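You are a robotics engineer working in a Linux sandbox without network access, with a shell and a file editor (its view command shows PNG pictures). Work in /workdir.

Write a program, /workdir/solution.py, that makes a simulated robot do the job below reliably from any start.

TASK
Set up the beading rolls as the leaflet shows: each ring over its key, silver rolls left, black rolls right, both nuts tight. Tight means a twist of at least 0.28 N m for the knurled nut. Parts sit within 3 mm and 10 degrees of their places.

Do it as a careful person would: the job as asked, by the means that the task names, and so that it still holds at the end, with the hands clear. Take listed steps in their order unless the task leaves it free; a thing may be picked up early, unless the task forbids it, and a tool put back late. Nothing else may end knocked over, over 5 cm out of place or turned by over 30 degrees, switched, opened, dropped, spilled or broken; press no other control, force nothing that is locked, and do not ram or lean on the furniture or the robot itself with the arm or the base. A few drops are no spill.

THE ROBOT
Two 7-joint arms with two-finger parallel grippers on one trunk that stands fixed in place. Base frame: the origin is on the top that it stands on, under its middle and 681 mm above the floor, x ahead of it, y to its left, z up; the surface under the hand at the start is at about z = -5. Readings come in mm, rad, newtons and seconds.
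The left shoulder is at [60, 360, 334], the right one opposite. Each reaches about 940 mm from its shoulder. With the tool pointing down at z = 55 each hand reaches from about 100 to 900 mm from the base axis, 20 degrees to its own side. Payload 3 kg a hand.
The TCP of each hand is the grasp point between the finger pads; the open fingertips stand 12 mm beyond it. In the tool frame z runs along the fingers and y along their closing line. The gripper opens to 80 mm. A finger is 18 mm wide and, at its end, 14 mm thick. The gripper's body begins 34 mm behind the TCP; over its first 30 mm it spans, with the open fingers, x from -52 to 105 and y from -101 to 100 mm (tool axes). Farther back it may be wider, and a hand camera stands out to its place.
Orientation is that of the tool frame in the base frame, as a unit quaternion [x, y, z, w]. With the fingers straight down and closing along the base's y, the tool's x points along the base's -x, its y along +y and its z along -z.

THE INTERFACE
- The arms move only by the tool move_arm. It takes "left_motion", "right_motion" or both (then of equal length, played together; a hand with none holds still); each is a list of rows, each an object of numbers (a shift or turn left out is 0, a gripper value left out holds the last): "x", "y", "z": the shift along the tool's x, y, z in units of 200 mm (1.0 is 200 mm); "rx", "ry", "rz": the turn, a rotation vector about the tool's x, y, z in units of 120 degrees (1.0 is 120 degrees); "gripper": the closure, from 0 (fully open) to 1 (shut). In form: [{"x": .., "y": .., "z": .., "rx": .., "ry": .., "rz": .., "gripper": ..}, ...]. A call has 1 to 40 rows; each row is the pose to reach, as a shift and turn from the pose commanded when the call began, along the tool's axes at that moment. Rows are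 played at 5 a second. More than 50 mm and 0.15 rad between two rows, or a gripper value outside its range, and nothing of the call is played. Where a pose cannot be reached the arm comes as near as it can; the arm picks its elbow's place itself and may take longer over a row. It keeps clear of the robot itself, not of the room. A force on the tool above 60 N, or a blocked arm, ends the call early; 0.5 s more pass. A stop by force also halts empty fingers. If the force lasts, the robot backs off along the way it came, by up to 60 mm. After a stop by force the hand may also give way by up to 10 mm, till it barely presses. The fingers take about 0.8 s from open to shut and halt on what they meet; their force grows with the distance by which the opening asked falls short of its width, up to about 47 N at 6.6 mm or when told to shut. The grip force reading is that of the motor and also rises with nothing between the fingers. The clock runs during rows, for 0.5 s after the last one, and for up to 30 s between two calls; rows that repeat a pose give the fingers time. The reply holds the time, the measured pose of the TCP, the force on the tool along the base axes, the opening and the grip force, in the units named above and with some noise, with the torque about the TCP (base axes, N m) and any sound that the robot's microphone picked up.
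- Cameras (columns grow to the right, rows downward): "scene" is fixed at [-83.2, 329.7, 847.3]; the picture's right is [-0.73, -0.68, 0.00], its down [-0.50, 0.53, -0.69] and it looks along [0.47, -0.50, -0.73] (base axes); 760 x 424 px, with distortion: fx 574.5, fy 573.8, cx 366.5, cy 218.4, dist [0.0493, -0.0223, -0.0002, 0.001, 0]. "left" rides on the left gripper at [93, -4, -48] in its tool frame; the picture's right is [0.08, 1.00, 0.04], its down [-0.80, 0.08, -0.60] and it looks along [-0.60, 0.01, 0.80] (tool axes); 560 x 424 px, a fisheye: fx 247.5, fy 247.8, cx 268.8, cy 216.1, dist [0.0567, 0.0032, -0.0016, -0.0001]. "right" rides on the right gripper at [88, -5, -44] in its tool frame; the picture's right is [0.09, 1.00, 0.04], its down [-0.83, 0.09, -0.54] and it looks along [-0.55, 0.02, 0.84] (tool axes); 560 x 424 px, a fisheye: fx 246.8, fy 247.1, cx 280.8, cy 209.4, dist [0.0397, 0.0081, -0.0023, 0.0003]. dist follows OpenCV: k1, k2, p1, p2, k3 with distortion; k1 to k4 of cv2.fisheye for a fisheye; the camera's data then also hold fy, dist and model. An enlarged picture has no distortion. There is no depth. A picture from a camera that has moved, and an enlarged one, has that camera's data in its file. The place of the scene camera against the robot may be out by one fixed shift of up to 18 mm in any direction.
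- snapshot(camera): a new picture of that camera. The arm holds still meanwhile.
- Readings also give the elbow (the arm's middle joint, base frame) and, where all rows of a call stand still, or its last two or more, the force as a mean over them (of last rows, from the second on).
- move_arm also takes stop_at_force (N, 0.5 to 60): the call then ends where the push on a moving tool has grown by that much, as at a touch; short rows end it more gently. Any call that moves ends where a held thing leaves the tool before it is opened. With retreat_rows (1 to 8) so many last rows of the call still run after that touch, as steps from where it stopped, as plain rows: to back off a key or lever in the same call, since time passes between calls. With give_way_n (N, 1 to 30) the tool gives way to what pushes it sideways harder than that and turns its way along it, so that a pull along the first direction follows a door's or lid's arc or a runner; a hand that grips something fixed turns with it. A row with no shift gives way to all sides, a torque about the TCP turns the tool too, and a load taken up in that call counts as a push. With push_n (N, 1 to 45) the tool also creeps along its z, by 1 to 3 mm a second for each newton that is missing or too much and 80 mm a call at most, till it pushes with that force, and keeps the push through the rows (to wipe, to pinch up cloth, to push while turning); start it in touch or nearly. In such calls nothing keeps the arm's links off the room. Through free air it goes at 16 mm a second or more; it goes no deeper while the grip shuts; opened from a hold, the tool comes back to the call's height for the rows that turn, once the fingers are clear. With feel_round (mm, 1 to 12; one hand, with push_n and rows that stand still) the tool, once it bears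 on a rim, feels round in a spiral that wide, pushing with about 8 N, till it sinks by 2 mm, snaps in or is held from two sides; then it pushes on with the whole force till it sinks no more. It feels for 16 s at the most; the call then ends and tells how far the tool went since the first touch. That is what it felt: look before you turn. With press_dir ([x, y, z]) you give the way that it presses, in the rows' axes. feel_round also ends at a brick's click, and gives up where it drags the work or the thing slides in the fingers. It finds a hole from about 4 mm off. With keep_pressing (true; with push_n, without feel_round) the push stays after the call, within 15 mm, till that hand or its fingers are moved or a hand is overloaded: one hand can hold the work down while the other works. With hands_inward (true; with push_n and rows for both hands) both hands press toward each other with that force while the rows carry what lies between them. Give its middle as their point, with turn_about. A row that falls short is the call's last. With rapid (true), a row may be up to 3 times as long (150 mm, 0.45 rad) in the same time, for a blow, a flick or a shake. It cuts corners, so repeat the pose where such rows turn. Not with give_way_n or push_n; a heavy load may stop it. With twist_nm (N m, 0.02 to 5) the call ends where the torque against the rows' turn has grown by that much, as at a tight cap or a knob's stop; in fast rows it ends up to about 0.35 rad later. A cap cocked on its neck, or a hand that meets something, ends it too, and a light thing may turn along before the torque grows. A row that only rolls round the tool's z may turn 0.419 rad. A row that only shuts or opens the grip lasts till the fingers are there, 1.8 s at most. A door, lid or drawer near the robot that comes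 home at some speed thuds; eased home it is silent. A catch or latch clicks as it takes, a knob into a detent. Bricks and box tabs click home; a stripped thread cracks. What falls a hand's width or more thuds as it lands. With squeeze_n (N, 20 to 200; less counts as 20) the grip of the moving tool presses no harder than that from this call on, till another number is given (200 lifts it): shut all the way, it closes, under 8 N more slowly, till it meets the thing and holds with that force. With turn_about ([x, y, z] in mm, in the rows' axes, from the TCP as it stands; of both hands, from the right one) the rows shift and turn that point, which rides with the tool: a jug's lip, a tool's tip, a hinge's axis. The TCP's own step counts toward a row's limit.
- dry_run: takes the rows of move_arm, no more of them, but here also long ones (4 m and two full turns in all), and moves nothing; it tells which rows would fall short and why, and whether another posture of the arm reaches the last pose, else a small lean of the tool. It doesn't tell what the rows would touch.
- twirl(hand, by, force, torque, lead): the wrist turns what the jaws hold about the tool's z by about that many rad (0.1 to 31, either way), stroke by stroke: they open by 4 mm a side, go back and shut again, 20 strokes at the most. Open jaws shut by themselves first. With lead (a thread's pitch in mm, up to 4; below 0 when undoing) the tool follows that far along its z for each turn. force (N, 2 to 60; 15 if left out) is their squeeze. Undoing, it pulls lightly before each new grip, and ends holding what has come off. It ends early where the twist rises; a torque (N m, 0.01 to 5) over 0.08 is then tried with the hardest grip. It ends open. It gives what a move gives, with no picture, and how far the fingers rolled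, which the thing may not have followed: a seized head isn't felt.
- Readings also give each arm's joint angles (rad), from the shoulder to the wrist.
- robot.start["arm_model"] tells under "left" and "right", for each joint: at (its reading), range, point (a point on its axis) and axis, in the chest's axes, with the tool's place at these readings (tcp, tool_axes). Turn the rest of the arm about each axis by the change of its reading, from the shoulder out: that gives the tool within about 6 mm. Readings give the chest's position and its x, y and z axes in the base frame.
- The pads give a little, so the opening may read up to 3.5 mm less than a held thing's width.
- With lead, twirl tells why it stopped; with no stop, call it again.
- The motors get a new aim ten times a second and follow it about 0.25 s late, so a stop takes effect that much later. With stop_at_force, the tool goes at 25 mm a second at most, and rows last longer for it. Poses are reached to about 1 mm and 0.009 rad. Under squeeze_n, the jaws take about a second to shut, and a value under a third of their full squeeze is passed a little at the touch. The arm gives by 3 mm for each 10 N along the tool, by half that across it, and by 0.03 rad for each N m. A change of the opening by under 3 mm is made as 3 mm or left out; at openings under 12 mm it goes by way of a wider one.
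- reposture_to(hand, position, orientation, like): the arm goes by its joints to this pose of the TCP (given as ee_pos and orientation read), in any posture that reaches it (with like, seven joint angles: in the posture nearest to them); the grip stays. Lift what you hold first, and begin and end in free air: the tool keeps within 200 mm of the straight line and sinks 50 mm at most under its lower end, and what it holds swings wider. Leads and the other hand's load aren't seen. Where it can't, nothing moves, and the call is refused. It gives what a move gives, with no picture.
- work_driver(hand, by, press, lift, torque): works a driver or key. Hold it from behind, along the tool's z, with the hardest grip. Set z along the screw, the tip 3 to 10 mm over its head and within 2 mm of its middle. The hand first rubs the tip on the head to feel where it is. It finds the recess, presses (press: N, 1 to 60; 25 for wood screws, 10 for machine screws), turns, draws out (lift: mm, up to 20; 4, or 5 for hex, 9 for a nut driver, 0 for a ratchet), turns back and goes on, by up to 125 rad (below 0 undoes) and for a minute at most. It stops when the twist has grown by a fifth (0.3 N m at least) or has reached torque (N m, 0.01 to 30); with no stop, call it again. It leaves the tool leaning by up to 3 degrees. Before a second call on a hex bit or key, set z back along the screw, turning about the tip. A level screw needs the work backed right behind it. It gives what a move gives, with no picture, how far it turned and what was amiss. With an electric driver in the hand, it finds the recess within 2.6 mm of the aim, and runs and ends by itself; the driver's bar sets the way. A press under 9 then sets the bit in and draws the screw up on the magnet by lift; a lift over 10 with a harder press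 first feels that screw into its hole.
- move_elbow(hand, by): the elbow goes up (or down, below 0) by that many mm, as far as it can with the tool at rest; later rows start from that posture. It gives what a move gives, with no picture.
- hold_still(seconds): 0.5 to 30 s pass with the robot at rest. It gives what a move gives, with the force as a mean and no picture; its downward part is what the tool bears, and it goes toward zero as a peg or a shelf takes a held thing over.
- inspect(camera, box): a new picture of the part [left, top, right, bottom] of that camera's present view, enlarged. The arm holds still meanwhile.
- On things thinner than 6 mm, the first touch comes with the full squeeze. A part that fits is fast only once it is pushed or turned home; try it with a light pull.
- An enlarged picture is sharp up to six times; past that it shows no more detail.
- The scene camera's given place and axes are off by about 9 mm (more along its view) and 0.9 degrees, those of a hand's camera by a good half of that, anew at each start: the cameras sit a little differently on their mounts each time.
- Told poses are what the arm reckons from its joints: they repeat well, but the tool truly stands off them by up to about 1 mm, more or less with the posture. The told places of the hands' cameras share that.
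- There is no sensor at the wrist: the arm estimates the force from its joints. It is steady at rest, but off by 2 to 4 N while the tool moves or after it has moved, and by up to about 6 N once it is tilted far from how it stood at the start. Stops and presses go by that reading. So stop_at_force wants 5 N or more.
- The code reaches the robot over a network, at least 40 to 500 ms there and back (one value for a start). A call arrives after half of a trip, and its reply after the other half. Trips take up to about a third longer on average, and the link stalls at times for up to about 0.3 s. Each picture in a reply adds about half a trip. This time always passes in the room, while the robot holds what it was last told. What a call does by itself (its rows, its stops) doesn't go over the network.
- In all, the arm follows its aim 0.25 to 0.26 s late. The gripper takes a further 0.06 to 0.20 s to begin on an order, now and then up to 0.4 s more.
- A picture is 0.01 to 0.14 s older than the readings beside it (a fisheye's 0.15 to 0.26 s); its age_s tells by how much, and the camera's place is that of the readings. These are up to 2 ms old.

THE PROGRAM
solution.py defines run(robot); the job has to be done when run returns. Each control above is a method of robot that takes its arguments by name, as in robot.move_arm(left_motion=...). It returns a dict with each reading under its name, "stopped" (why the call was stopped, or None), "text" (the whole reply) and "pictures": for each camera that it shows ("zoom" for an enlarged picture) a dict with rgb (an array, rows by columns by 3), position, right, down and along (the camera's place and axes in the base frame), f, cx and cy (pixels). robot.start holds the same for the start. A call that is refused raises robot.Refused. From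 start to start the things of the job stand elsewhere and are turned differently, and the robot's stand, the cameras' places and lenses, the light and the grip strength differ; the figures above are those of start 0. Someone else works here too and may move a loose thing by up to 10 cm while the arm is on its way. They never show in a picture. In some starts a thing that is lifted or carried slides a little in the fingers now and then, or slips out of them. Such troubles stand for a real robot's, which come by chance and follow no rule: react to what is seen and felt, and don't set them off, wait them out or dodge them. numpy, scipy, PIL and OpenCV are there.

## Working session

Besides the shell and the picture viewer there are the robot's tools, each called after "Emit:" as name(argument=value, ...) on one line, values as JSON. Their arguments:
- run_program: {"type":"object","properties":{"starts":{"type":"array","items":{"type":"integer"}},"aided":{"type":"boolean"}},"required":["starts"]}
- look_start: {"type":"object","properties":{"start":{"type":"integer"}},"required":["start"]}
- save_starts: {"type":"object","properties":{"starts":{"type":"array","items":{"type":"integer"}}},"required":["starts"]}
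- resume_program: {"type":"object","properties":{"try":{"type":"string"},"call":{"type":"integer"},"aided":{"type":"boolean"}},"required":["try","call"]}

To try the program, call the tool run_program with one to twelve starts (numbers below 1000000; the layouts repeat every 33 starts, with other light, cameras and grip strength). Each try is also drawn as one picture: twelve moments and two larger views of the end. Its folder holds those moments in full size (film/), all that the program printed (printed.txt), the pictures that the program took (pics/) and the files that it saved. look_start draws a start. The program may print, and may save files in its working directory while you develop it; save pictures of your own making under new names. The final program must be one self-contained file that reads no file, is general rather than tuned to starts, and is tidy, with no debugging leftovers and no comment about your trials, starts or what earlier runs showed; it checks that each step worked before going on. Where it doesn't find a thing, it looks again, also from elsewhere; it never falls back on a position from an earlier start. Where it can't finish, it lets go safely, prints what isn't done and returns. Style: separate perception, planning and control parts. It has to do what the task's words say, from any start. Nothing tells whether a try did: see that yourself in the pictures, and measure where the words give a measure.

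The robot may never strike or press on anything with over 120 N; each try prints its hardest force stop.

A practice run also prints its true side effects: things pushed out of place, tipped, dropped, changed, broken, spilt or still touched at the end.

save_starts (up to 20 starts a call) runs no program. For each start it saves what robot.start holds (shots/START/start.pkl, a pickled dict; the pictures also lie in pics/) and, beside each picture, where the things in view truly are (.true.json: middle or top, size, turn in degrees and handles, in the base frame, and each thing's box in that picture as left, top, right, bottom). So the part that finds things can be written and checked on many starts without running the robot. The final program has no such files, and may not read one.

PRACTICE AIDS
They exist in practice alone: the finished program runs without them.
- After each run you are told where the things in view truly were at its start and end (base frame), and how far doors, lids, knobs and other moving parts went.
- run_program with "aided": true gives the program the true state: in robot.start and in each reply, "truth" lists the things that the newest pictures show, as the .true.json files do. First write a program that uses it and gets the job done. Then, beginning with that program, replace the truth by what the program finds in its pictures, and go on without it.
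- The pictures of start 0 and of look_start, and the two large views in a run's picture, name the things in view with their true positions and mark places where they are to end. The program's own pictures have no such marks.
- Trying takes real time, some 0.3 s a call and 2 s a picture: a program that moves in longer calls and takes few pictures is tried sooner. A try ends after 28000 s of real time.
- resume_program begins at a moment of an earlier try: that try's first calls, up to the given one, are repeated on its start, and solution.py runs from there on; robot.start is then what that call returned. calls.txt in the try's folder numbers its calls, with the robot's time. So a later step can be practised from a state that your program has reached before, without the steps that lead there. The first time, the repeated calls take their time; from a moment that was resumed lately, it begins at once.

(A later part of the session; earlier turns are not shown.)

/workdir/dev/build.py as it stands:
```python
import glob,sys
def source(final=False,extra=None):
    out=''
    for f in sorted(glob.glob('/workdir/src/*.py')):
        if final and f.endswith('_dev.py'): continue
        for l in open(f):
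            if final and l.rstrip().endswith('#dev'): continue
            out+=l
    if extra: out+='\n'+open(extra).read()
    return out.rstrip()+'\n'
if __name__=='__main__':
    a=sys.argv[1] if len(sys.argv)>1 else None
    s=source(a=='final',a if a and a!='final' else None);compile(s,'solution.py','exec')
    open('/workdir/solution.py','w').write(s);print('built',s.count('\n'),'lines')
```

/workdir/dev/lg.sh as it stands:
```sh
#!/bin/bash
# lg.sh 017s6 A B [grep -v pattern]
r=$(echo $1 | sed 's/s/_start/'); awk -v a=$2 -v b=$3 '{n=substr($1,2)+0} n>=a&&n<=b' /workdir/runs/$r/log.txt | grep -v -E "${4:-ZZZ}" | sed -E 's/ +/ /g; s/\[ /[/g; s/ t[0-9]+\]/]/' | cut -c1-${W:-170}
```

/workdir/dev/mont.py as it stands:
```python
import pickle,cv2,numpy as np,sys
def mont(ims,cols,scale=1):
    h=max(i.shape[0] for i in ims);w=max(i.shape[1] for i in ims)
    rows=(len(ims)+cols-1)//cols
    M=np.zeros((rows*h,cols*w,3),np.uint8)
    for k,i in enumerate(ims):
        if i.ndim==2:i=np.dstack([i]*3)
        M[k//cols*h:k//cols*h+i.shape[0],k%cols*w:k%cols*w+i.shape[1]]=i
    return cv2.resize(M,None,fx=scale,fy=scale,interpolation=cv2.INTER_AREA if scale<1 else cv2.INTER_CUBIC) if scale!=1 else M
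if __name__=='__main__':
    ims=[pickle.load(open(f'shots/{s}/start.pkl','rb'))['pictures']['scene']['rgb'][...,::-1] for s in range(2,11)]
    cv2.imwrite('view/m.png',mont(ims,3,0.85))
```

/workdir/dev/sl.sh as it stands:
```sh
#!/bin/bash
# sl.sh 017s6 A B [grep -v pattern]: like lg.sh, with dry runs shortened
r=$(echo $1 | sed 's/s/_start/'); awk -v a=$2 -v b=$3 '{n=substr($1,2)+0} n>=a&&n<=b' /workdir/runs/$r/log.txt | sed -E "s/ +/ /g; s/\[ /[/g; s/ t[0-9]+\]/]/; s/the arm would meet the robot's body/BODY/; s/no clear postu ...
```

```bash
cd /workdir && cat src/44_grips.py
```

```text
# ======================================================================================
# Planning: seats, grips and places to set a part down
# ======================================================================================

LEAFLET_RINGS = [(LONG_SPACER, LONG_SPACER), (TRIPLE_RIDGED, TRIPLE_GROOVED), (SHORT_SPACER, SHORT_SPACER),
                 (TWIN_RIDGED, TWIN_GROOVED), (BUSH, BUSH)]

FINGERTIP = 12.0
PALM_DEPTH = 30.0  # how far past the TCP a shaft may reach toward the palm
HOVER = 70.0
EASY = 4.5  # a way to do a step that costs less than this needs no search for a better one
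GUIDE_PITCH = 52 * DEG
GRIP_YAWS = 36


@dataclass
class Seat:
    """Where a part's top face is to end, and the height of the tips that its bores go over on the way."""
    kind: Kind
    pose: Pose
    tip_z: float
    side: int = 0

    @property
    def name(self):
        return {LEFT: "left ", RIGHT: "right ", 0: ""}[self.side] + self.kind.name

    @property
    def hover(self):
        """Where the part waits over its seat; the rim guide, held by one end, needs room to sag."""
        return self.above_tips(60 if self.kind.name == GUIDE.name else 30)

    def above_tips(self, gap):
        return self.pose.raised(self.tip_z + gap + self.kind.height - self.pose.p[2])

    def release(self, grip):
        """The lowest pose to which a hand with this grip can lead the part."""
        if self.kind.is_bar:
            return self.pose
        return self.pose.raised(max(self.tip_z - PALM_DEPTH - grip.p[2] - self.pose.p[2], 0))


def leaflet_seats(fixture):
    """The seats of all parts, in the order of the leaflet's steps."""
    def seat(kind, x, side, foot, turn, tip):
        pose = Pose(fixture.point(x, side * fixture.HALF_SPAN, foot + kind.height), fixture.pose.R @ rot_z(turn))
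        return Seat(kind.sized(fixture), pose, fixture.point(0, 0, tip)[2], side)

    seats, level = [], 0.0
    for layer in LEAFLET_RINGS + [(BRIDGE,), (NUT, NUT)]:
        for kind, side in zip(layer, (LEFT, RIGHT) if len(layer) == 2 else (0,)):
            seats.append(seat(kind, fixture.SHAFT_X, side, level, np.pi if side else np.pi / 2, fixture.SHAFT_TOP))
        level += layer[0].height
    return seats + [seat(GUIDE, fixture.PIN_X, 0, 0.0, np.pi / 2, fixture.PIN_TOP)]


def least_height(axes, opening):
    """How high the TCP has to be for a hand that is turned like this to stay off the bench."""
    corners = [(x, side * (opening / 2 + 14), FINGERTIP, 0) for x in (-9, 9) for side in (-1, 1)]
    balls = np.concatenate([HAND_BALLS + [0, 0, 0, 1.5], corners])
    return 2.5 - (balls[:, :3] @ axes[2] - balls[:, 3]).min()


def plain_grips(kind, pitches, roll=0.0, yaws=None):
    """Tool poses, in the part's frame, that take it across its middle; a roll lowers one finger."""
    grips, yaws = [], full_turn(2 if kind.is_bar else GRIP_YAWS) if yaws is None else yaws
    for pitch in pitches:
        axes = from_rotvec([roll, 0, 0]) @ tool_axes(0.0, pitch)
        z = max(least_height(axes, approach_opening(kind)) - kind.height, -3.0)
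        grips += [Pose(R=rot_z(yaw)) @ Pose((0, -0.5 * (FINGERTIP + z) * np.tan(roll), z), axes) for yaw in yaws]
    return grips


def fitting_grips(kind, leaning):
    """The grips with which a part can be put in its seat: from straight above, or else with the hand leaning.

    The rim guide goes in below the stacks, so it is always held by one end with the hand leaning away from them.
    """
    if kind.name == GUIDE.name:
        by_end = Pose((kind.half_length - 4.5, 0, 22 - kind.height), tool_axes(0.0, GUIDE_PITCH))
        return [by_end, Pose(R=rot_z(np.pi)) @ by_end]
    return plain_grips(kind, np.array([14, 28, 40] if leaning else [0]) * DEG)


def closing_line(grip):
    return unit(grip.R[:, 1] * [1, 1, 0])


def bite(kind, grip):
    """Over how many mm of a round part's height both pads touch it."""
    across = kind.radius * closing_line(grip)
    spots = grip.local(np.array([across, -across])[:, None] - np.arange(1, kind.height)[:, None] * UP)
    return ((np.abs(spots[..., 0]) < 8.5) & (spots[..., 2] < FINGERTIP - 0.5)).sum(1).min()


def fetching_grips(kind):
    """Sets of grips with which a part can be moved on the bench, for ever more cramped places."""
    def shifted(grips, shifts):
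        return [grip.shifted(shift * (np.eye(3)[0] if kind.is_bar else unit(grip.R[:, 0] * [1, 1, 0])))
                for shift in shifts for grip in grips]

    yield plain_grips(kind, np.array([0, 12, -12, 24, -22]) * DEG)
    shifts = about(0.7, 0.35) * kind.half_length if kind.is_bar else about(3.5, 3.5)
    yield shifted(plain_grips(kind, np.array([0, 7, -7, 14, -14, 21, -21, 28, -27, 36, 44, 50]) * DEG), shifts)
    pitches = np.array([-27, -18, -9, 0, 12, 24, 36, 44, 50]) * DEG
    roll = min(np.arcsin((kind.height - 6) / (2 * kind.radius + 20)), 16 * DEG)
    grips = plain_grips(kind, pitches, roll) + plain_grips(kind, pitches, -roll)
    if kind.is_bar:
        grips += plain_grips(kind, pitches, yaws=(np.array([-40, -30, -18, 18, 30, 40]) + [[0], [180]]).ravel() * DEG)
        yield shifted(grips, shifts)
    else:
        by_the_edge = shifted(plain_grips(kind, np.array([-30, -20, 0, 20, 35, 44, 50]) * DEG), (-10, -6, 0, 6))
        aside = [grip.shifted(side * (36 - kind.radius) * closing_line(grip)) for grip in by_the_edge for side in (-1, 0, 1)]
        yield [grip for grip in shifted(grips, shifts) + aside if bite(kind, settled(kind, grip)) >= 4]


def righting_grips(part, bench_z):
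    """Grips on a fallen part whose closing line lies level, so that the part turns upright as the hand tips."""
    kind, axes = part.kind, part.pose.R
    line = axes[:, 1 + (abs(axes[2, 1]) > 0.5)] if kind.is_bar else np.cross(axes[:, 2], UP)
    yaws = np.arctan2(-line[0], line[1]) + full_turn(2 if kind.is_bar or abs(axes[2, 2]) < 0.97 else 24)
    shifts = np.array([0, -0.55, 0.55, -0.75, 0.75]) * kind.half_length if kind.is_bar else [0]
    grips, body = [], Part(kind, Pose()).solid
    for yaw, pitch, shift, back in itertools.product(yaws, np.arange(-48, 56, 6) * DEG, shifts, (2, 6)):
        tool = Pose(part.pose.apply((shift, 0, -kind.height / 2)), tool_axes(yaw, pitch)) @ Pose((0, 0, -back))
        lift = max(bench_z + least_height(tool.R, 80) - tool.p[2], 0)
        grip = part.pose.inverse() @ tool.raised(lift)
        balls = grip.apply(HAND_BALLS[:, :3])
        balls[:, 2] = np.maximum(balls[:, 2], -kind.height - balls[:, 2])
        if back + lift < 9 and (body.distance(balls) > HAND_BALLS[:, 3] + 1).all():
            grips.append(grip)
    return grips


def stands(kind, grip):
    """The ways to stand a part on the bench: how it is turned, how far off that it may be let go, and a cost.

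    A nut that is upside down is first stood on its side, and a bar that lies on its side first on its end.
    """
    if kind.collar:
        return [(np.eye(3), 25 * DEG, 0)] + [(from_rotvec(grip.R[:, 1] * turn * DEG), 10 * DEG, 8) for turn in (-90, 90)]
    slack = 10 * DEG if kind.is_bar else 0.6 * np.arctan2(2 * kind.radius, kind.height)
    upright = [(np.eye(3), slack, 0), (from_rotvec([np.pi, 0, 0]), slack, 0)]
    return upright + [(rot_y(turn * DEG), 0, 8) for turn in (-90, 90) if kind.is_bar]


@dataclass
class Landing:
    """A part's pose, over a point of the bench, when it is let go; it is `sure` if the part then stands upright as it is."""
    pose: Pose
    cost: float
    sure: bool


def landing(kind, grip):
    """How a held part is best let go. A hand cannot lean far near the bench, so the part may have to tip the rest."""
    options, corners = [], np.concatenate(kind.bodies)
    for stand, slack, cost in stands(kind, grip):
        for share in about(1, 0.2) if slack else [0]:
            turned = stand @ from_rotvec(grip.R[:, 1] * share * slack)
            touching = -(corners @ turned[2]).min()
            drop = max(least_height(turned @ grip.R, 80) - 1.5 - grip.p @ turned[2] - touching, 0)
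            pose = Pose((*turned[:2, 2] * kind.height / 2, touching + drop), turned)
            options.append(Landing(pose, cost + 2 * abs(share) + max(drop - 2, 0) / 3, pose.tilt < DEG and drop < 3))
    return min(options, key=lambda option: option.cost)


def width_in(kind, grip):
    """How wide a part is between the fingers."""
    return kind.height if abs(grip.R[2, 1]) > 0.7 else 2 * kind.radius


def skew(kind, grip):
    """How far a bar has to turn to lie square between the fingers."""
    return wrap(np.arctan2(-grip.R[0, 1], grip.R[1, 1]), np.pi) if kind.is_bar else 0.0


def moves_part(kind, grip):
    """Whether the fingers, as they shut, turn a bar square or push a round part to their middle."""
    return abs(skew(kind, grip)) > 0.1 if kind.is_bar else abs(grip.p @ closing_line(grip)) > 4


def settled(kind, grip):
    """What a grip becomes as the fingers shut."""
    if kind.is_bar:
        return Pose(grip.p, rot_z(-skew(kind, grip)) @ grip.R)
    return grip.shifted(-closing_line(grip) * (grip.p @ closing_line(grip)) * moves_part(kind, grip))


def approach_opening(kind, wide=False):
    return 80.0 if wide else min(2 * kind.radius + 11, 80.0)


def release_opening(kind):
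    return 2 * kind.radius + (3 if kind.name == GUIDE.name else 7)


def lean_cost(kind, tool):
    """Parts are best fitted from straight above, a nut most of all."""
    lean = np.pi - tool.tilt
    return 0.0 if kind.name == GUIDE.name or lean < 0.1 else 2 * lean + (6.0 if kind.name == NUT.name else 0.7)


def part_balls(kind, pose):
    """Balls that hold a part, in the frame in which its pose is given."""
    along = np.linspace(-1, 1, 5 if kind.is_bar else 1) * max(kind.half_length - 0.6 * kind.radius, 0)
    middles = pose.apply([(x, 0, -kind.height / 2) for x in along])
    return np.c_[middles, np.full(len(along), np.hypot(kind.radius, kind.height / 2))]


def stacked(poses):
    return np.array([pose.p for pose in poses]), np.array([pose.R for pose in poses])


@dataclass
class Approach:
    """A posture from which a hand goes straight down to a tool pose."""
    hand: str
    posture: np.ndarray
    tool: Pose
    cost: float
    opening: float


class GripPlanner:
    """Chooses the hand and the grip for a part, and where to set it down when no grip serves all the way."""

    def __init__(self, planner):
        self.planner = planner
        self.room = planner.room

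    def descents(self, hand, tools, rise, opening, ignore=(), least=(1.0, 4.0), caution=3.0):
        """An approach to each tool pose from `rise` above it, with the `least` room round the fingers and the hand."""
        p, R = stacked(tools)
        cost, postures = np.zeros(len(p)), np.zeros((len(p), 7))
        levels = p + np.linspace(0, rise, 4)[:, None, None] * UP
        for balls, needed, wanted in zip((finger_balls(opening), HAND_BALLS), least, (4.0, 15.0)):
            gap = self.planner.tool_gap(hand, levels, R, balls, (BENCH, *ignore)).min(0)
            allowed = self.planner.pedestal_gap(p, R, balls)
            risk = caution * (np.exp(-np.maximum(gap, 0) / wanted) + np.maximum(-gap, 0) / 4) + 3 * ramp(allowed, 4, 0)
            cost += np.where((gap > needed) & (allowed > -1), risk, np.inf)
        roomy = np.isfinite(cost)
        if roomy.any():
            p, R = p[roomy], R[roomy]
            postures[roomy], strain = self.planner.best_postures(hand, p + rise * UP, R, [(p + rise / 2 * UP, R), (p, R)])
            cost[roomy] += strain
        return [Approach(hand, *each, opening) for each in zip(postures, tools, cost)]

    def picks(self, hand, part, grips, least=(1.0, 4.0)):
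        opening = approach_opening(part.kind, moves_part(part.kind, grips[0]))
        return self.descents(hand, [part.pose @ grip for grip in grips], HOVER, opening, (part,), least)

    def fittings(self, hand, seat, grips):
        """For each grip the best approach to a seat. A bar may go in either way round, a nut any way."""
        turns = [0.0] if seat.kind.keyway else full_turn(2 if seat.kind.is_bar else 24 if len(grips) == 1 else 4)
        rise = seat.hover.p[2] - seat.release(grips[0]).p[2]
        least = (-4.0, -4.0) if seat.kind.name == GUIDE.name else (0.0, 0.0)
        options = [self.descents(hand, [seat.release(grip) @ Pose(R=rot_z(turn)) @ grip for grip in grips], rise,
                                 release_opening(seat.kind), least=least, caution=0.0) for turn in turns]
        return [min(each, key=lambda option: option.cost) for each in zip(*options)]

    def fitting_costs(self, seat):
        """The grips that serve a seat best, and for each hand what a fitting with each of them costs."""
        grips, costs = [], {hand: [] for hand in HANDS}
        for leaning in (False, True):
            more = fitting_grips(seat.kind, leaning)
            grips += more
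            for hand in HANDS:
                costs[hand] += [f.cost + lean_cost(seat.kind, f.tool) for f in self.fittings(hand, seat, more)]
            if np.min(list(costs.values())) < EASY - 1:
                break
        return grips, costs

    def least_fitting_cost(self, seat):
        return np.min(list(self.fitting_costs(seat)[1].values()))

    def change_cost(self, approach):
        return 0.15 * np.abs(approach.posture - self.planner.joints_of(approach.hand)).max()

    def direct(self, part, seat):
        """The best picks after which the same hand can fit the part."""
        options = []
        for leaning in (False, True):
            grips = fitting_grips(part.kind, leaning)
            for hand in HANDS:
                for pick, fitting in zip(self.picks(hand, part, grips), self.fittings(hand, seat, grips)):
                    extra = fitting.cost + self.change_cost(pick) + lean_cost(part.kind, pick.tool)
                    options.append(replace(pick, cost=pick.cost + extra))
            if min(option.cost for option in options) < EASY:
                break
        return shortlist(options)

    def fetch(self, part, least=(1.0, 2.0)):
        """The best picks just to move the part, with the `least` room round the fingers and the hand."""
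        options = []
        for enough, grips in zip((EASY - 1, EASY + 3, 0), fetching_grips(part.kind)):
            for hand, moving in itertools.product(HANDS, (False, True)):
                some = [grip for grip in grips if moves_part(part.kind, grip) == moving]
                for pick, grip in zip(some and self.picks(hand, part, some, least), some):
                    oddness = (np.pi - grip.tilt + np.hypot(*grip.p[:2]) / max(part.kind.half_length, 12)
                               + 3 * abs(grip.R[2, 1]) + 2 * abs(skew(part.kind, grip)))
                    options.append(replace(pick, cost=pick.cost + 2 * oddness))
            if min(option.cost for option in options) < enough:
                break
        return shortlist(options)

    def gets_hemmed_in(self, part, stacks):
        """Whether a part will be much harder to get at than now once these others are mounted."""
        def effort():
            return min((plan.cost for plan in self.fetch(part)), default=np.inf)

        mounted, self.room.mounted = self.room.mounted, stacks
        later = effort()
        self.room.mounted = mounted
        return later > EASY + 3 and later > effort() + 4

    def righting(self, part):
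        """The best picks of a fallen part after which the hand can stand it up."""
        grips, options = righting_grips(part, self.room.bench_z), []
        costs = [landing(part.kind, grip).cost + 2 * abs(grip.p[0]) / max(part.kind.half_length, 30) for grip in grips]
        for hand, (least, risk) in itertools.product(HANDS if grips else (), (((-2.0, 0.0), 0), ((-3.0, -6.0), 12))):
            opening = min(width_in(part.kind, grips[0]) + 14, 80.0)
            picks = self.descents(hand, [part.pose @ grip for grip in grips], HOVER, opening, (part,), least)
            options += [replace(pick, cost=pick.cost + 2 * cost + risk) for pick, cost in zip(picks, costs)]
        return shortlist(options)

    def free_spots(self, kind, start, goal):
        """Places on the bench with room for a part and a hand, well apart from each other, the best first."""
        grid = bench_grid((200, 620), (-760, 420), self.room.bench_z + 4, 20).reshape(-1, 3)
        room = self.room.distance(grid, (BENCH,))
        high = self.room.distance(grid + 110 * UP, (BENCH,))
        detour = np.linalg.norm(grid - start, axis=1) + np.linalg.norm(grid - goal, axis=1)
        merit = np.minimum(room - kind.half_length, 70) + 0.3 * np.minimum(high, 150) - 0.06 * detour
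        for arm in self.planner.arms.values():
            merit -= 0.4 * np.maximum(340 - np.linalg.norm((grid - arm.shoulder)[:, :2], axis=1), 0)
        spots = []
        for i in np.argsort(-merit):
            if room[i] > max(kind.radius, kind.half_length) + 14 and all(np.linalg.norm(grid[i] - s) > 70 for s in spots):
                spots.append(grid[i])
        return [spot - 4 * UP for spot in spots]

    def staging(self, hand, kind, grip, seat):
        """The best approaches to set a held part down so that a hand can then take it to its seat."""
        grips, fit_costs = self.fitting_costs(seat)
        turns, options, release = full_turn(36 if kind.is_bar else 12), [], landing(kind, grip).pose @ grip
        start = self.planner.arms[hand].pose(self.planner.joints_of(hand)).p
        for count, spot in enumerate(self.free_spots(kind, start, seat.pose.p), 1):
            part = Part(kind, Pose(spot).raised(kind.height))
            poses = [Pose(part.pose.p, rot_z(turn)) for turn in turns]
            onward = np.full(len(turns), np.inf)
            for h in HANDS:
                if kind.is_bar:
                    picks = self.descents(h, [pose @ g for pose in poses for g in grips], HOVER, approach_opening(kind))
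                    costs = np.reshape([p.cost for p in picks], (len(turns), -1))
                else:
                    costs = np.reshape([p.cost for p in self.picks(h, part, grips)], (-1, GRIP_YAWS))
                    costs = np.array([np.roll(costs, -i * GRIP_YAWS // len(turns), 1).ravel() for i in range(len(turns))])
                onward = np.minimum(onward, (costs + fit_costs[h]).min(1))
            downs = self.descents(hand, [Pose(spot, rot_z(turn)) @ release for turn in turns], HOVER, width_in(kind, grip) + 11)
            options += [replace(down, cost=down.cost + cost) for down, cost in zip(downs, onward)]
            if min(option.cost for option in options) < np.min(list(fit_costs.values())) + 0.6 * count:
                break
        return shortlist(options)


def shortlist(approaches):
    """The few cheapest approaches that differ in hand or posture."""
    chosen = []
    for approach in sorted((a for a in approaches if np.isfinite(a.cost)), key=lambda a: a.cost):
        if all(a.hand != approach.hand or np.abs(a.posture - approach.posture).max() > 0.5 for a in chosen):
            chosen.append(approach)
    return chosen[:4]
```

```bash
cd /workdir && cat src/70_job.py src/54_mover.py
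```

```text
# ======================================================================================
# The job: the leaflet's steps
# ======================================================================================

class Job:
    ATTEMPTS = 16

    def __init__(self, robot):
        self.rig = Rig(robot)
        self.room = Room([arm.shoulder for arm in self.rig.arms.values()])
        planner = Planner(self.rig.arms, self.room, self.rig.joints)
        self.mover = Mover(self.rig, planner)
        self.grips = GripPlanner(planner)
        self.scout = Scout(self.mover, self.room)
        self.fitter = None
        self.open_seats = []

    def prepare(self):
        views = self.scout.survey()
        self.fitter = Fitter(self.mover, self.grips, self.scout.fixture)
        self.open_seats = leaflet_seats(self.scout.fixture)
        self.scout.take_stock(views, self.wanted(self.open_seats[0]))
        after_survey(self, views) #dev

    def wanted(self, seat):
        """The kinds that are still to be fitted, that of this seat first."""
        return [each.kind for each in sorted(self.open_seats, key=lambda each: each is not seat)]

    def take_part(self, seat):
        """Gets a part for a seat into a hand, with a grip that fits it unless it is much easier to move it first."""
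        if not self.scout.likeliest(self.wanted(seat)):
            self.scout.search_bench(self.wanted(seat), self.fitter.last_seen)
        parts = self.scout.likeliest(self.wanted(seat))
        for part in parts:
            if part.fallen and (plans := self.grips.righting(part)):
                return self.fitter.pick_fallen(part, plans)
        parts = [part for part in parts if not part.fallen]
        options = [(plans[0].cost, part, plans, True) for part in parts if (plans := self.grips.direct(part, seat))]
        for least, enough in (((1.0, 2.0), EASY + 1), ((-1.0, -7.0), 1000)):
            if min((option[0] for option in options), default=np.inf) > enough:
                extra = EASY + self.grips.least_fitting_cost(seat)
                options += [(plans[0].cost + extra + 100 * part.set_down, part, plans, False)
                            for part in parts if (plans := self.grips.fetch(part, least))]
        if not options:
            raise Hopeless("no hand can take it")
        return self.fitter.pick(*min(options, key=lambda option: option[0])[1:])

    def fill(self, seat):
        """One try at getting a part into a seat; tells whether it is there."""
        if not self.fitter.hold:
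            self.take_part(seat)
        if self.fitter.hold.for_seat:
            self.fitter.fit(seat)
            return True
        self.fitter.set_down(seat)
        return False

    def move_out(self, seat):
        """One try at moving a part that the stacks would hem in before its turn; tells whether there is none."""
        stacks = [Part(each.kind, each.pose) for each in itertools.takewhile(lambda each: each is not seat, self.open_seats)]
        near = [part for part in self.room.loose if self.scout.fixture.plate.distance_in_plan(part.pose.p) < 150]
        for part in (part for part in near if part.kind == seat.kind and not (part.fallen or part.set_down)):
            if not self.fitter.hold and self.grips.gets_hemmed_in(part, stacks):
                log('NOTE move out', part.kind.name) #dev
                self.fitter.pick(part, self.grips.fetch(part), for_seat=False)
        if not self.fitter.hold:
            return True
        self.fitter.set_down(seat)
        return False

    def persist(self, step, seat):
        """Repeats a step for a seat till it is done, and looks for the part whenever it gets lost."""
        reason = "it takes too many tries"
        for _ in range(self.ATTEMPTS):
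            try:
                if step(seat):
                    return
            except Lost as trouble:
                log('TROUBLE', repr(trouble)) #dev
                reason = str(trouble)
                self.fitter.note_hold(None)
                self.scout.search_round(self.wanted(seat), self.fitter.last_seen)
            except Trouble as trouble:
                log('TROUBLE', repr(trouble)) #dev
                reason = str(trouble)
        raise Hopeless(reason)

    def assemble(self):
        for seat in self.open_seats:
            self.persist(self.move_out, seat)
        while self.open_seats:
            seat = self.open_seats[0]
            checkpoint(self) #dev
            self.persist(self.fill, seat)
            self.room.mounted.append(Part(seat.kind, seat.pose))
            self.open_seats.pop(0)

    def withdraw(self):
        """Lays down what is still held, and lifts both hands clear."""
        with suppress(Trouble, Hopeless):
            if self.fitter and self.fitter.hold:
                self.fitter.set_down(self.open_seats[0])
        with suppress(Trouble, Hopeless):
            if self.fitter and self.fitter.hold:
                self.fitter.lay_down()
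        for hand in HANDS:
            with suppress(Trouble, Hopeless):
                self.mover.rise(hand)


def run(robot):
    job = Job(robot)
    try:
        job.prepare()
        job.assemble()
        print("The roll set is assembled.")
    except (Hopeless, Trouble) as trouble:
        print("Not done:", ", ".join(seat.name for seat in job.open_seats), "-", trouble)
    job.withdraw()

class Mover:
    """Takes the arms through the room, one at a time, while the other waits high up."""

    def __init__(self, rig, planner):
        self.rig = rig
        self.planner = planner
        self.router = Router(planner)
        self.loads = {hand: np.zeros((0, 4)) for hand in HANDS}

    def balls(self, hand):
        return np.concatenate([HAND_BALLS, finger_balls(self.rig.opening(hand)), self.loads[hand]])

    def follow(self, hand, way):
        """Moves along a way, more slowly with a load; tells whether the tool got to its end."""
        step = 25.0 if len(self.loads[hand]) else 35.0
        poses = way.poses(step)
        for first in range(0, len(poses), 36):
            piece = poses[first:first + 36]
            stopped = self.rig.move(hand, *piece, step=49, turn=0.149)
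            if stopped or not self.rig.is_at(hand, piece[-1]):
                log('WAY FAILED', hand, stopped, self.rig.pose(hand).gap(piece[-1])) #dev
                return False
        log('way', hand, len(poses), way.corners[:, :3].round().astype(int).tolist(), 'off', np.abs(self.rig.joints(hand) - way.posture).max(), self.rig.joints(hand)) #dev
        return True

    def follow_any(self, hand, ways, then=()):
        """Moves along the first of the ways that the robot finds within its reach, as well as the poses `then`."""
        way = next((way for way in ways if way and self.rig.reaches(hand, way.poses(35) + list(then))), None)
        return way is not None and self.follow(hand, way)

    def rise(self, hand):
        rig, router, balls = self.rig, self.router, self.balls(hand)
        for _ in range(8):
            if rig.pose(hand).p[2] > ALOFT:
                return
            if not self.follow_any(hand, router.ways_up(hand, rig.joints(hand), rig.aim[hand], balls)):
                log('NOTE step clear') #dev
                rig.move(hand, router.step_clear(hand, rig.joints(hand), rig.aim[hand], balls), stop_at_force=12)
        if rig.pose(hand).p[2] < ALOFT:
            raise Blocked(f"the {hand} arm found no way up")

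    def change_posture(self, hand, goal):
        """Goes by the joints to a posture aloft."""
        self.rise(hand)
        for attempt in range(4):
            route = self.router.route_aloft(hand, self.rig.joints(hand), goal, self.balls(hand), attempt > 1)
            if route and all(self.rig.hop(hand, q) for q in route) and np.abs(self.rig.joints(hand) - goal).max() < 0.25:
                log('hop', hand, len(route), np.abs(self.rig.joints(hand) - goal).max(), goal) #dev
                return
        raise Blocked(f"the {hand} arm cannot change its posture")

    def park(self, hand):
        if np.abs(self.rig.joints(hand) - PARKED).max() > 0.25:
            self.change_posture(hand, PARKED)
        self.planner.note_resting(hand)

    def travel(self, hand, posture, then=()):
        """Takes the tool to where it is in a posture, in that or another one from which the moves `then` can follow."""
        rig, router, balls = self.rig, self.router, self.balls(hand)
        self.park(other_hand(hand))
        goal = rig.arms[hand].pose(posture)
        if goal.p[2] > ALOFT:
            return self.change_posture(hand, posture)
        planned = self.planner.posture_cost(hand, posture[None], [(pose.p, pose.R) for pose in then])[0]
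        limit = planned + (5.0 if len(self.loads[hand]) else 1.0)
        if self.follow_any(hand, router.ways_to(hand, rig.joints(hand), rig.aim[hand], goal, balls, then, limit), then):
            return None
        for back in itertools.islice(router.ways_up(hand, posture, goal, balls), 2):
            self.change_posture(hand, back.posture)
            down = router.best_way(hand, rig.joints(hand), back.corners[None, ::-1], balls, then, gap=6)
            others = router.ways_to(hand, rig.joints(hand), rig.aim[hand], goal, balls, then)
            if self.follow_any(hand, itertools.chain([down], others), then):
                return None
        if self.follow_any(hand, router.ways_to(hand, rig.joints(hand), rig.aim[hand], goal, balls, then), then):
            return None
        raise Blocked(f"the {hand} arm found no way")

    def approach(self, plans):
        """Goes to the start of the first of these approaches that an arm can get to, and returns it."""
        for plan in plans:
            hover = self.rig.arms[plan.hand].pose(plan.posture)
            try:
                log('approach', plan.hand, plan.tool.p, 'cost', plan.cost, plan.posture) #dev
                self.travel(plan.hand, plan.posture, [hover.toward(plan.tool, 0.5), plan.tool])
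                return plan
            except Blocked:
                log('BLOCKED', _tb.format_exc().splitlines()[-1]) #dev
                self.planner.barred[plan.hand].append(plan.posture)
        raise Blocked("no arm gets there")

    def look_from(self, eyes, target, radius, hands=HANDS, yaws=None):
        """A view of what lies round a target from one of these places; None if no arm gets there."""
        options = [(cost, hand, q) for hand in hands for cost, q in self.planner.look_postures(
            hand, self.rig.cameras[hand].mount, np.array(eyes, float), target, self.balls(hand), yaws)[:2]]
        for _, hand, q in sorted(options, key=lambda option: option[0]):
            try:
                self.travel(hand, q)
                return self.rig.look(hand, target, radius)
            except Blocked:
                continue
        return None
```

```bash
cd /workdir && sed -n 1,60p dev/lib.py; grep -n -E "^ *(32[4-9]) " runs/035_start61/calls.txt | cut -c1-250; ls runs | tail -20
```

```text
import sys,glob,pickle,json,os
sys.path.insert(0,'/workdir/dev')
from build import source
from mont import mont
open('/tmp/sol_src.py','w').write(source())
exec(compile(source(),'/tmp/sol_src.py','exec'))
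def records(run,pics=True):
    if not os.path.isdir(str(run)): run=sorted(glob.glob(f'/workdir/runs/{run}*'))[-1]
    f=open(run+'/rec.pkl','rb')
    while True:
        try: n,name,kw,r=pickle.load(f)
        except Exception: return
        if pics is True or n==0 or (pics and n in pics):
            for p in r.get('pictures',{}).values(): p['rgb']=cv2.imdecode(p['rgb'],1)
        yield n,name,kw,r
class _R: pass
def load(run,pics=True):
    """rig and views {call number: View}"""
    views={}
    for n,name,kw,r in records(run,pics):
        if name=='start': R=_R();R.start=r;rig=Rig(R)
        elif name=='inspect' and 'refused' not in r and kw['camera']!='scene' and (pics is True or n in pics):
            v=View(r['pictures']['zoom'],rig.cameras[kw['camera']],rig.opening(kw['camera']));v.hand=kw['camera'];v.n=n;v.truth=r.get('truth');v.q={h:rig.joints(h) for h in HANDS};views[n]=v
        else: rig.readings.update(r)
    return rig,views
def truth(s):
    T={}
    for ss in (s%33,s%33+33):
      for f in glob.glob(f'/workdir/shots/{ss}/pics/000_*.true.json'):
        for t in json.load(open(f))['things']: T[(t['name'],tuple(t['centre']))]=t
    return list(T.values())
def save(ims,cols=3,scale=1,name='m'):
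    cv2.imwrite(f'/workdir/view/{name}.png',mont([np.ascontiguousarray(i[...,::-1]) if i.ndim==3 else i for i in ims],cols,scale))
def tag(im,t):
    im=im.copy();cv2.putText(im,str(t),(3,18),0,.7,(255,255,0),2);return im
def dots(im,px,c=(255,0,0),r=1):
    for u in np.reshape(px,(-1,2)):
        if np.abs(u).max()<3000: cv2.circle(im,(int(round(u[0]*16)),int(round(u[1]*16))),int(r*16),c,-1,cv2.LINE_AA,4)
    return im
def calibrated(run):
    rig,V=load(run);V=list(V.values());pal=Palette(V[:9])
    if not os.path.exists(run+'/cal.pkl'):
        F=find_plate(V[:9],pal);F=calibrate(F,[v for v in V[:-2] if seen_in(v,F.pose.p)],pal)
        pickle.dump((F.pose.p,F.pose.R,F.scale,F.stretch,{h:(c.correction.p,c.correction.R) for h,c in rig.cameras.items()}),open(run+'/cal.pkl','wb'))
    p,R,s,k,C=pickle.load(open(run+'/cal.pkl','rb'))
    for h in C: rig.cameras[h].correction=Pose(*C[h]);rig.cameras[h].doubt=1.5
    for v in V: v.open=None
    return rig,V,pal,Fixture(Pose(p,R),s,k)
def roommap(room,T=(),z=3):
    H=room.heights[::-1,::-1];im=cv2.applyColorMap(np.clip(H*255/320,0,255).astype(np.uint8),cv2.COLORMAP_TURBO)[...,::-1].copy();im[H<0]=235
    im=cv2.resize(im,None,fx=z,fy=z,interpolation=0)
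    px=lambda P:((np.array(H.shape)-.5-(np.array(P)[...,:2]-room.LOW[:2])/room.CELL)*z)[...,::-1]
    for t in T:
        c=np.array([(1,1),(1,-1),(-1,-1),(-1,1)])*np.array(t['size'][:2])/2@rot_z(t['yaw']*DEG)[:2,:2].T+t['centre'][:2]
        cv2.polylines(im,[px(c).round().astype(np.int32)],True,(0,0,0),1)
    for n,o in room.walls: d=np.cross(n,UP);cv2.line(im,*[tuple(px(n*o+k*d).astype(int).tolist()) for k in(-1500,1500)],(255,0,255),1)
    return im
def rundir(run): return run if os.path.isdir(str(run)) else sorted(glob.glob(f'/workdir/runs/{run}'+('' if 'start' in run else '*')))[-1]
def world(run):
    """rig, views, scout, grip planner as they were after the survey (parts from the log)"""
324:324 643.1 s move_arm
325:325 644.7 s move_arm
326:326 648.0 s move_arm
327:327 651.5 s move_arm
328:328 653.7 s move_arm
329:329 655.9 s move_arm
030_start23
030_start32
030_start34
030_start39
030_start41
030_start49
030_start51
030_start57
031_start34
032_start34
033_start34
034_start34
035_start21
035_start22
035_start25
035_start26
035_start27
035_start29
035_start33
035_start61
```

```bash
cd /workdir && grep -H -B2 "NOTE felt" runs/0[2-3]*/log.txt | sed -E 's/ +/ /g; s/runs\///; s/\/log.txt//' | grep -v "move_arm {'stopped': 'stopped in row [0-9]* (.* hand): the force on the tool changed" | cut -c1-220 | tail -70
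```

```text
024_start10-[15 t514] slide [ 0.21 0.23 20.69] [ 0.7 -0.4 -1.3]
024_start10-[16 t519] move_arm {'stopped': 'stopped in row 3 (left hand): it sank and bears again, or is held from two sides', 'the left tool went since the first touch': [0.4, 1.4, -24.9]}
024_start10:[16 t519] NOTE felt [ 0.81 1.53 -4.21] [ 1.1 -0.9 -2.3]
--
024_start10-[35 t548] slide [0.17 0.1 7.89] [ 1.2 -1.5 -0.7]
024_start10-[36 t551] move_arm {'stopped': 'stopped in row 3 (left hand): it sank and bears again, or is held from two sides', 'the left tool went since the first touch': [-0.4, 1.0, -6.9]}
024_start10:[36 t551] NOTE felt [-0.13 1.1 0.19] [ 2.1 -0.9 1.3]
--
024_start10-[78 t630] slide [ 0.29 -0.56 4.77] [ 3.3 -0.9 -3.7]
024_start10-[79 t637] move_arm {'stopped': 'stopped in row 3 (right hand): it sank and bears again, or is held from two sides', 'the right tool went since the first touch': [-1.5, 1.0, 0.0]}
024_start10:[79 t637] NOTE felt [ -1.11 0.54 -21.83] [ 3.6 0.6 -1.4]
--
025_start15-[372 t682] slide [ 0.07 -0.25 4.17] [ 0.8 1.7 -4.5]
025_start15-[373 t697] move_arm {'stopped': 'stopped in row 3 (right hand): it sank and bears again, or is held from two sides', 'the right tool went since the first touch': [0.0, -0.4, -0.1]}
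025_start15:[373 t697] NOTE felt [ 0.47 -0.55 -25.83] [-1.2 1.1 -3.9]
--
025_start17-[108 t203] slide [ 0.37 -0.65 15.96] [-1.3 0. 1.1]
025_start17-[109 t207] move_arm {'stopped': 'stopped in row 3 (right hand): it sank and bears again, or is held from two sides', 'the right tool went since the first touch': [-1.1, -0.3, -19.6]}
025_start17:[109 t207] NOTE felt [-1.03 -1.15 -4.24] [ 0.5 -0.1 1.9]
--
025_start17-[349 t721] slide [-0.07 -0.08 5.12] [ 1.2 -0.4 -3.9]
025_start17-[350 t725] move_arm {'stopped': 'stopped in row 3 (right hand): it sank and bears again, or is held from two sides', 'the right tool went since the first touch': [0.0, -0.2, -28.7]}
025_start17:[350 t725] NOTE felt [ -0.17 0.12 -23.78] [-0.6 0.8 -3.4]
--
025_start18-[171 t306] slide [-0.37 0.11 14.38] [-1.4 2.3 -4.4]
025_start18-[172 t313] move_arm {'stopped': 'stopped in row 3 (left hand): it sank and bears again, or is held from two sides', 'the left tool went since the first touch': [-0.6, 0.8, 0.0]}
025_start18:[172 t313] NOTE felt [-0.97 1.01 -5.22] [ 0.9 0.5 -4.3]
--
030_start39-[585 t1357] slide [-0.28 34.01 25.29] [1.7 0.7 1.7]
030_start39-[586 t1368] move_arm {'stopped': 'stopped in row 3 (right hand): it sank and bears again, or is held from two sides', 'the right tool went since the first touch': [0.9, 2.2, -10.9]}
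030_start39:[586 t1368] NOTE felt [ 0.62 36.31 14.29] [1. 1.1 1.8]
--
030_start39-[596 t1381] slide [ 0.2 39.76 22.98] [-1.1 -0.1 1.9]
030_start39-[597 t1393] move_arm {'stopped': 'stopped in row 3 (right hand): it sank and bears again, or is held from two sides', 'the right tool went since the first touch': [3.1, 0.5, -7.3]}
030_start39:[597 t1393] NOTE felt [ 3.4 40.56 15.18] [0.7 1.1 0.4]
--
030_start39-[607 t1407] slide [ 0.02 26.24 9.58] [1.9 1.5 2.4]
030_start39-[608 t1424] move_arm {'the right tool went since the first touch': [-0.4, 1.3, -1.8]}
030_start39:[608 t1424] NOTE felt [-0.68 27.74 7.98] [0.9 4.4 7.5]
--
030_start39-[618 t1439] slide [-0.35 25.66 7.44] [1.1 3.2 5. ]
030_start39-[619 t1455] move_arm {'the right tool went since the first touch': [0.0, 2.8, -1.5]}
030_start39:[619 t1455] NOTE felt [-0.45 28.06 5.74] [-2.3 0.2 6.3]
--
030_start41-[294 t506] slide [-0.06 -0.7 23.94] [ 2.8 2. -1. ]
030_start41-[295 t512] move_arm {'stopped': 'stopped in row 3 (right hand): it sank and bears again, or is held from two sides', 'the right tool went since the first touch': [-1.6, 0.1, -23.2]}
030_start41:[295 t512] NOTE felt [-1.76 -0.7 -2.36] [0.1 1.1 0.9]
--
030_start41-[310 t538] slide [ 0.07 0.94 35.04] [ 2.2 4.1 -0.2]
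030_start41-[311 t548] move_arm {'stopped': 'stopped in row 3 (right hand): it sank and bears again, or is held from two sides', 'the right tool went since the first touch': [-1.0, 0.1, -0.2]}
030_start41:[311 t548] NOTE felt [-0.93 0.64 -2.66] [ 2. 3.9 -1.8]
--
035_start21-[349 t560] slide [-0.03 -0.23 4.85] [-0.4 -0.6 -5.7]
035_start21-[350 t570] move_arm {'stopped': 'stopped in row 3 (right hand): it sank and bears again, or is held from two sides', 'the right tool went since the first touch': [-0.4, -0.6, -0.1]}
035_start21:[350 t570] NOTE felt [ -0.53 -1.23 -22.65] [-0.8 1.5 -5.2]
--
035_start61-[326 t648] slide [-0.17 -0.4 9.02] [ 0.4 1.9 -4.9]
035_start61-[327 t652] move_arm {'stopped': 'stopped in row 3 (right hand): the force on the tool passed its limit at 197 N (the readings are from after the stop)', 'the right tool went since the first touch': [-0.4, -0.
035_start61:[327 t652] NOTE felt [-0.37 -1.1 -4.98] [ 0. -0.1 -1.9]
```

```bash
cd /workdir && W=210 dev/sl.sh 035s61 385 600 "hop|way " | head -90
```

```text
[387] measure steady bridge [1.93 -0.57 -0.65] dz -0.65 dyaw 0.29 q 0.84
[389] grasp 0.05
[392] held [-4.85 0.02 2.41] [-0.65 -0.22 0.05] q 0.81
[392] approach left [353.01 -255.73 13.71] cost 1.2 [1. 0.92 0.19 1.27 -0.18 1.28 -3.14]
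[396] held [-6.99 0.24 3.52] [-0.85 -0.4 0.15] q 0.68
[397] set down [-0.21 0.63 -0.51] 0.0 0.0 18.0
[399] approach left [340. -220. 11.51] cost 0.93 [0.88 0.65 0.25 1.84 -0.24 0.68 -3.09]
[404] measure steady bridge [-2.24 5.02 -0.28] dz -0.28 dyaw 0.04 q 0.85
[406] grasp -0.25
[407] approach left [275.28 2.17 131.52] cost 0.36 [0.79 -0.14 0.24 2.65 0.06 0.63 -0.59]
[411] held [0.5 -0.16 1.36] [0.13 -0.24 0.16] q 0.71
[411] tip [0.08 2.52 0. ] 0.25
[413] slide [0.47 0.14 0.07] [-1.2 0.5 -3. ]
[414] slide [0.37 0.24 -0.08] [0.1 -0.9 -3.5]
[418] SEATED steady bridge [0.2 0.27 -0.15] q 0.53
[418] === SEAT left knurled nut cpu 69.9
[418] approach right [476.33 -310.27 11.51] cost 0.88 [0.1 0.18 0.02 2.66 -0.01 0.3 -0.57]
[426] measure knurled nut [0.49 -0.54 -0.87] dz -0.87 dyaw 0.0 q 0.75
[428] grasp -0.51
[429] approach right [275.33 35.97 145.74] cost 0.31 [0.88 -0.05 0.19 2.55 0.02 0.64 0.63]
[433] held [0.03 1.21 -0.15] [0. 0.32 0. ] q 0.67
[433] tip [-0.26 -0.27 0. ] 0.62
[435] move_arm  row 12 (right hand): the force on the tool changed by as much as was asked'}
[436] move_arm  row 3 (right hand): it sank and bears again, or is held from two sides', 'the right tool went since the first touch': [0.0, 0.0, 0.0]}
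[436] nut on tip [0.02 -0.29 7.51] [1.1 -0.9 0.1] [0.59 0.04 0.47 2.57 -0.04 0.53 0.66]
[437] twirl {'fingers rolled': 16.755, 'strokes': 6}
[437] twirl [1.25 -0.98 3.01] [-0.1 -0.6 2.3] 51.5
[438] twirl {'fingers rolled': 15.708, 'strokes': 6}
[438] twirl [1.55 -0.88 -1.89] [-0.2 -1.3 1.5] 51.2
[439] twirl {'stopped': 'the twist at the wrist rose to the torque asked for', 'fingers rolled': 0.192, 'strokes': 2}
[439] twirl [1.35 -1.18 -2.69] [0.7 -0.7 0.7] 50.6
[443] move_arm  row 9 (right hand): the torque grew by the amount asked'}
[443] stroke -0.7 0.6 True 0.14 0.0 [-0.1 -0.3 1.1] [0.1 -0.31 -0.15]
[447] SEATED left knurled nut [0.3 -1.98 -0.37] q 0.86
[447] === SEAT right knurled nut cpu 72.34
[447] approach right [221.32 222.22 11.51] cost 1.1 [0.85 0.6 0.46 1.99 -0.43 0.64 -0.68]
[452] measure knurled nut [0.8 -2.08 -0.56] dz -0.56 dyaw 0.0 q 0.75
[454] grasp -0.51
[455] approach right [275.22 -31.64 145.74] cost 0.45 [0.82 -0.22 0.18 2.73 0.06 0.62 -0.54]
[459] held [0.51 1.21 1.08] [-0.43 0.05 -0. ] q 0.76
[459] tip [-0.46 -1.69 0. ] 0.97
[461] move_arm  row 9 (right hand): the force on the tool changed by as much as was asked'}
[462] move_arm  row 3 (right hand): it sank and bears again, or is held from two sides', 'the right tool went since the first touch': [-0.1, -0.7, -3.8]}
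[462] nut on tip [-0.01 -0.93 7.56] [-1. 0.3 2.7] [0.49 -0.13 0.52 2.75 0.13 0.5 -0.59]
[463] twirl {'fingers rolled': 18.675, 'strokes': 7}
[463] twirl [1.25 0.71 2.96] [0.9 0.1 0.8] 51.2
[464] twirl {'stopped': 'the twist at the wrist rose to the torque asked for', 'fingers rolled': 13.963, 'strokes': 7}
[464] twirl [1.95 1.21 -2.54] [-0.2 -0.8 0.7] 50.6
[468] move_arm  row 4 (right hand): the torque grew by the amount asked'}
[468] stroke -0.7 0.6 True 0.03 0.0 [1.4 0.2 -0.2] [0.38 0.48 0.1 ]
[472] SEATED right knurled nut [0.02 0.08 -0.37] q 0.61
[472] === SEAT rim guide cpu 74.32
[472] approach right [16.08 127.94 20.68] cost 6.75 [-0.2 -1.3 1.79 2.05 1.03 1.44 -1.09]
[472] BLOCKED <run_path>.Blocked: the right arm found no way
[472] approach right [13.89 164.05 20.82] cost 7.01 [-0.24 -1.14 1.89 2.05 0.92 1.15 -0.42]
[472] BLOCKED <run_path>.Blocked: the right arm found no way
[472] approach right [16.08 127.94 20.68] cost 8.0 [-0.19 -1.25 1.82 2.05 0.93 1.36 1.96]
[472] BLOCKED <run_path>.Blocked: the right arm found no way
[472] approach left [15.64 146.01 20.68] cost 8.01 [0.68 -1.1 1.58 3.01 1.34 1.3 -0.66]
[477] BLOCKED <run_path>.Blocked: the left arm found no way
[477] TROUBLE Blocked('no arm gets there')
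[477] approach right [15.01 109.83 22.15] cost 8.21 [-0.3 -1.34 1.81 1.89 0.87 1.69 -0.45]
[478] BLOCKED <run_path>.Blocked: the right arm found no way
[478] approach left [14.33 145.98 20.82] cost 8.26 [-2.32 1.23 -1.45 2.98 1.27 1.27 -0.4 ]
[487] measure rim guide [-0.33 0.25 -1.1 ] dz -1.1 dyaw -0.18 q 0.78
[489] grasp 1.44
[492] held [-2.3 -1.85 3.19] [-13.63 -0.38 -2.92] q 0.62
[492] approach left [320.6 -216.84 25.98] cost 3.28 [1.05 0.75 0.12 1.53 -0.07 1.21 1.04]
[494] BLOCKED <run_path>.Blocked: the left arm cannot change its posture
[494] approach left [376.33 -280.69 25.98] cost 3.45 [0.99 0.92 0.28 1.29 -0.58 1.18 0.1 ]
[494] BLOCKED <run_path>.Blocked: the left arm cannot change its posture
[494] approach left [392.83 -314.89 25.98] cost 3.68 [0.81 0.86 0.34 1.55 -0.02 0.51 -2.97]
[499] held [1.14 0.25 -0.68] [-14.58 0.09 -3.16] q 0.69
[500] set down [0.81 0.83 -0.28] 0.0 0.0 19.91
[502] approach right [349.69 -263.88 20.89] cost 3.29 [1.35 0.08 -0.65 2.88 -1.4 0.88 -0.27]
[504] BLOCKED <run_path>.Blocked: the left arm cannot change its posture
[504] approach left [349.69 -263.88 20.89] cost 4.67 [1.05 0.67 0.07 1.81 -2.42 0.32 -0.59]
[504] BLOCKED <run_path>.Blocked: the left arm cannot change its posture
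[504] TROUBLE Blocked('no arm gets there')
[504] approach right [349.69 -263.88 20.89] cost 4.05 [-0.12 0.09 0.8 2.87 -1.45 0.98 -0.25]
[504] BLOCKED <run_path>.Blocked: the left arm cannot change its posture
[504] TROUBLE Blocked('no arm gets there')
[504] approach left [380. -300. 22.56] cost 0.37 [1.03 0.87 0.12 1.38 -0.12 0.9 -2.83]
[504] BLOCKED <run_path>.Blocked: the left arm cannot change its posture
[504] approach left [380. -300. 22.56] cost 0.37 [1.08 0.87 0.06 1.38 -0.06 0.9 0.28]
[504] BLOCKED <run_path>.Blocked: the left arm cannot change its posture
[504] approach left [380. -300. 22.56] cost 1.29 [1.15 0.76 -0.04 1.72 -0.24 0.3 0.47]
[504] BLOCKED <run_path>.Blocked: the left arm cannot change its posture
[504] approach right [380. -300. 22.56] cost 1.39 [0.19 -0.03 -0.02 2.87 0.43 0.44 0.64]
[504] BLOCKED <run_path>.Blocked: the left arm cannot change its posture
```

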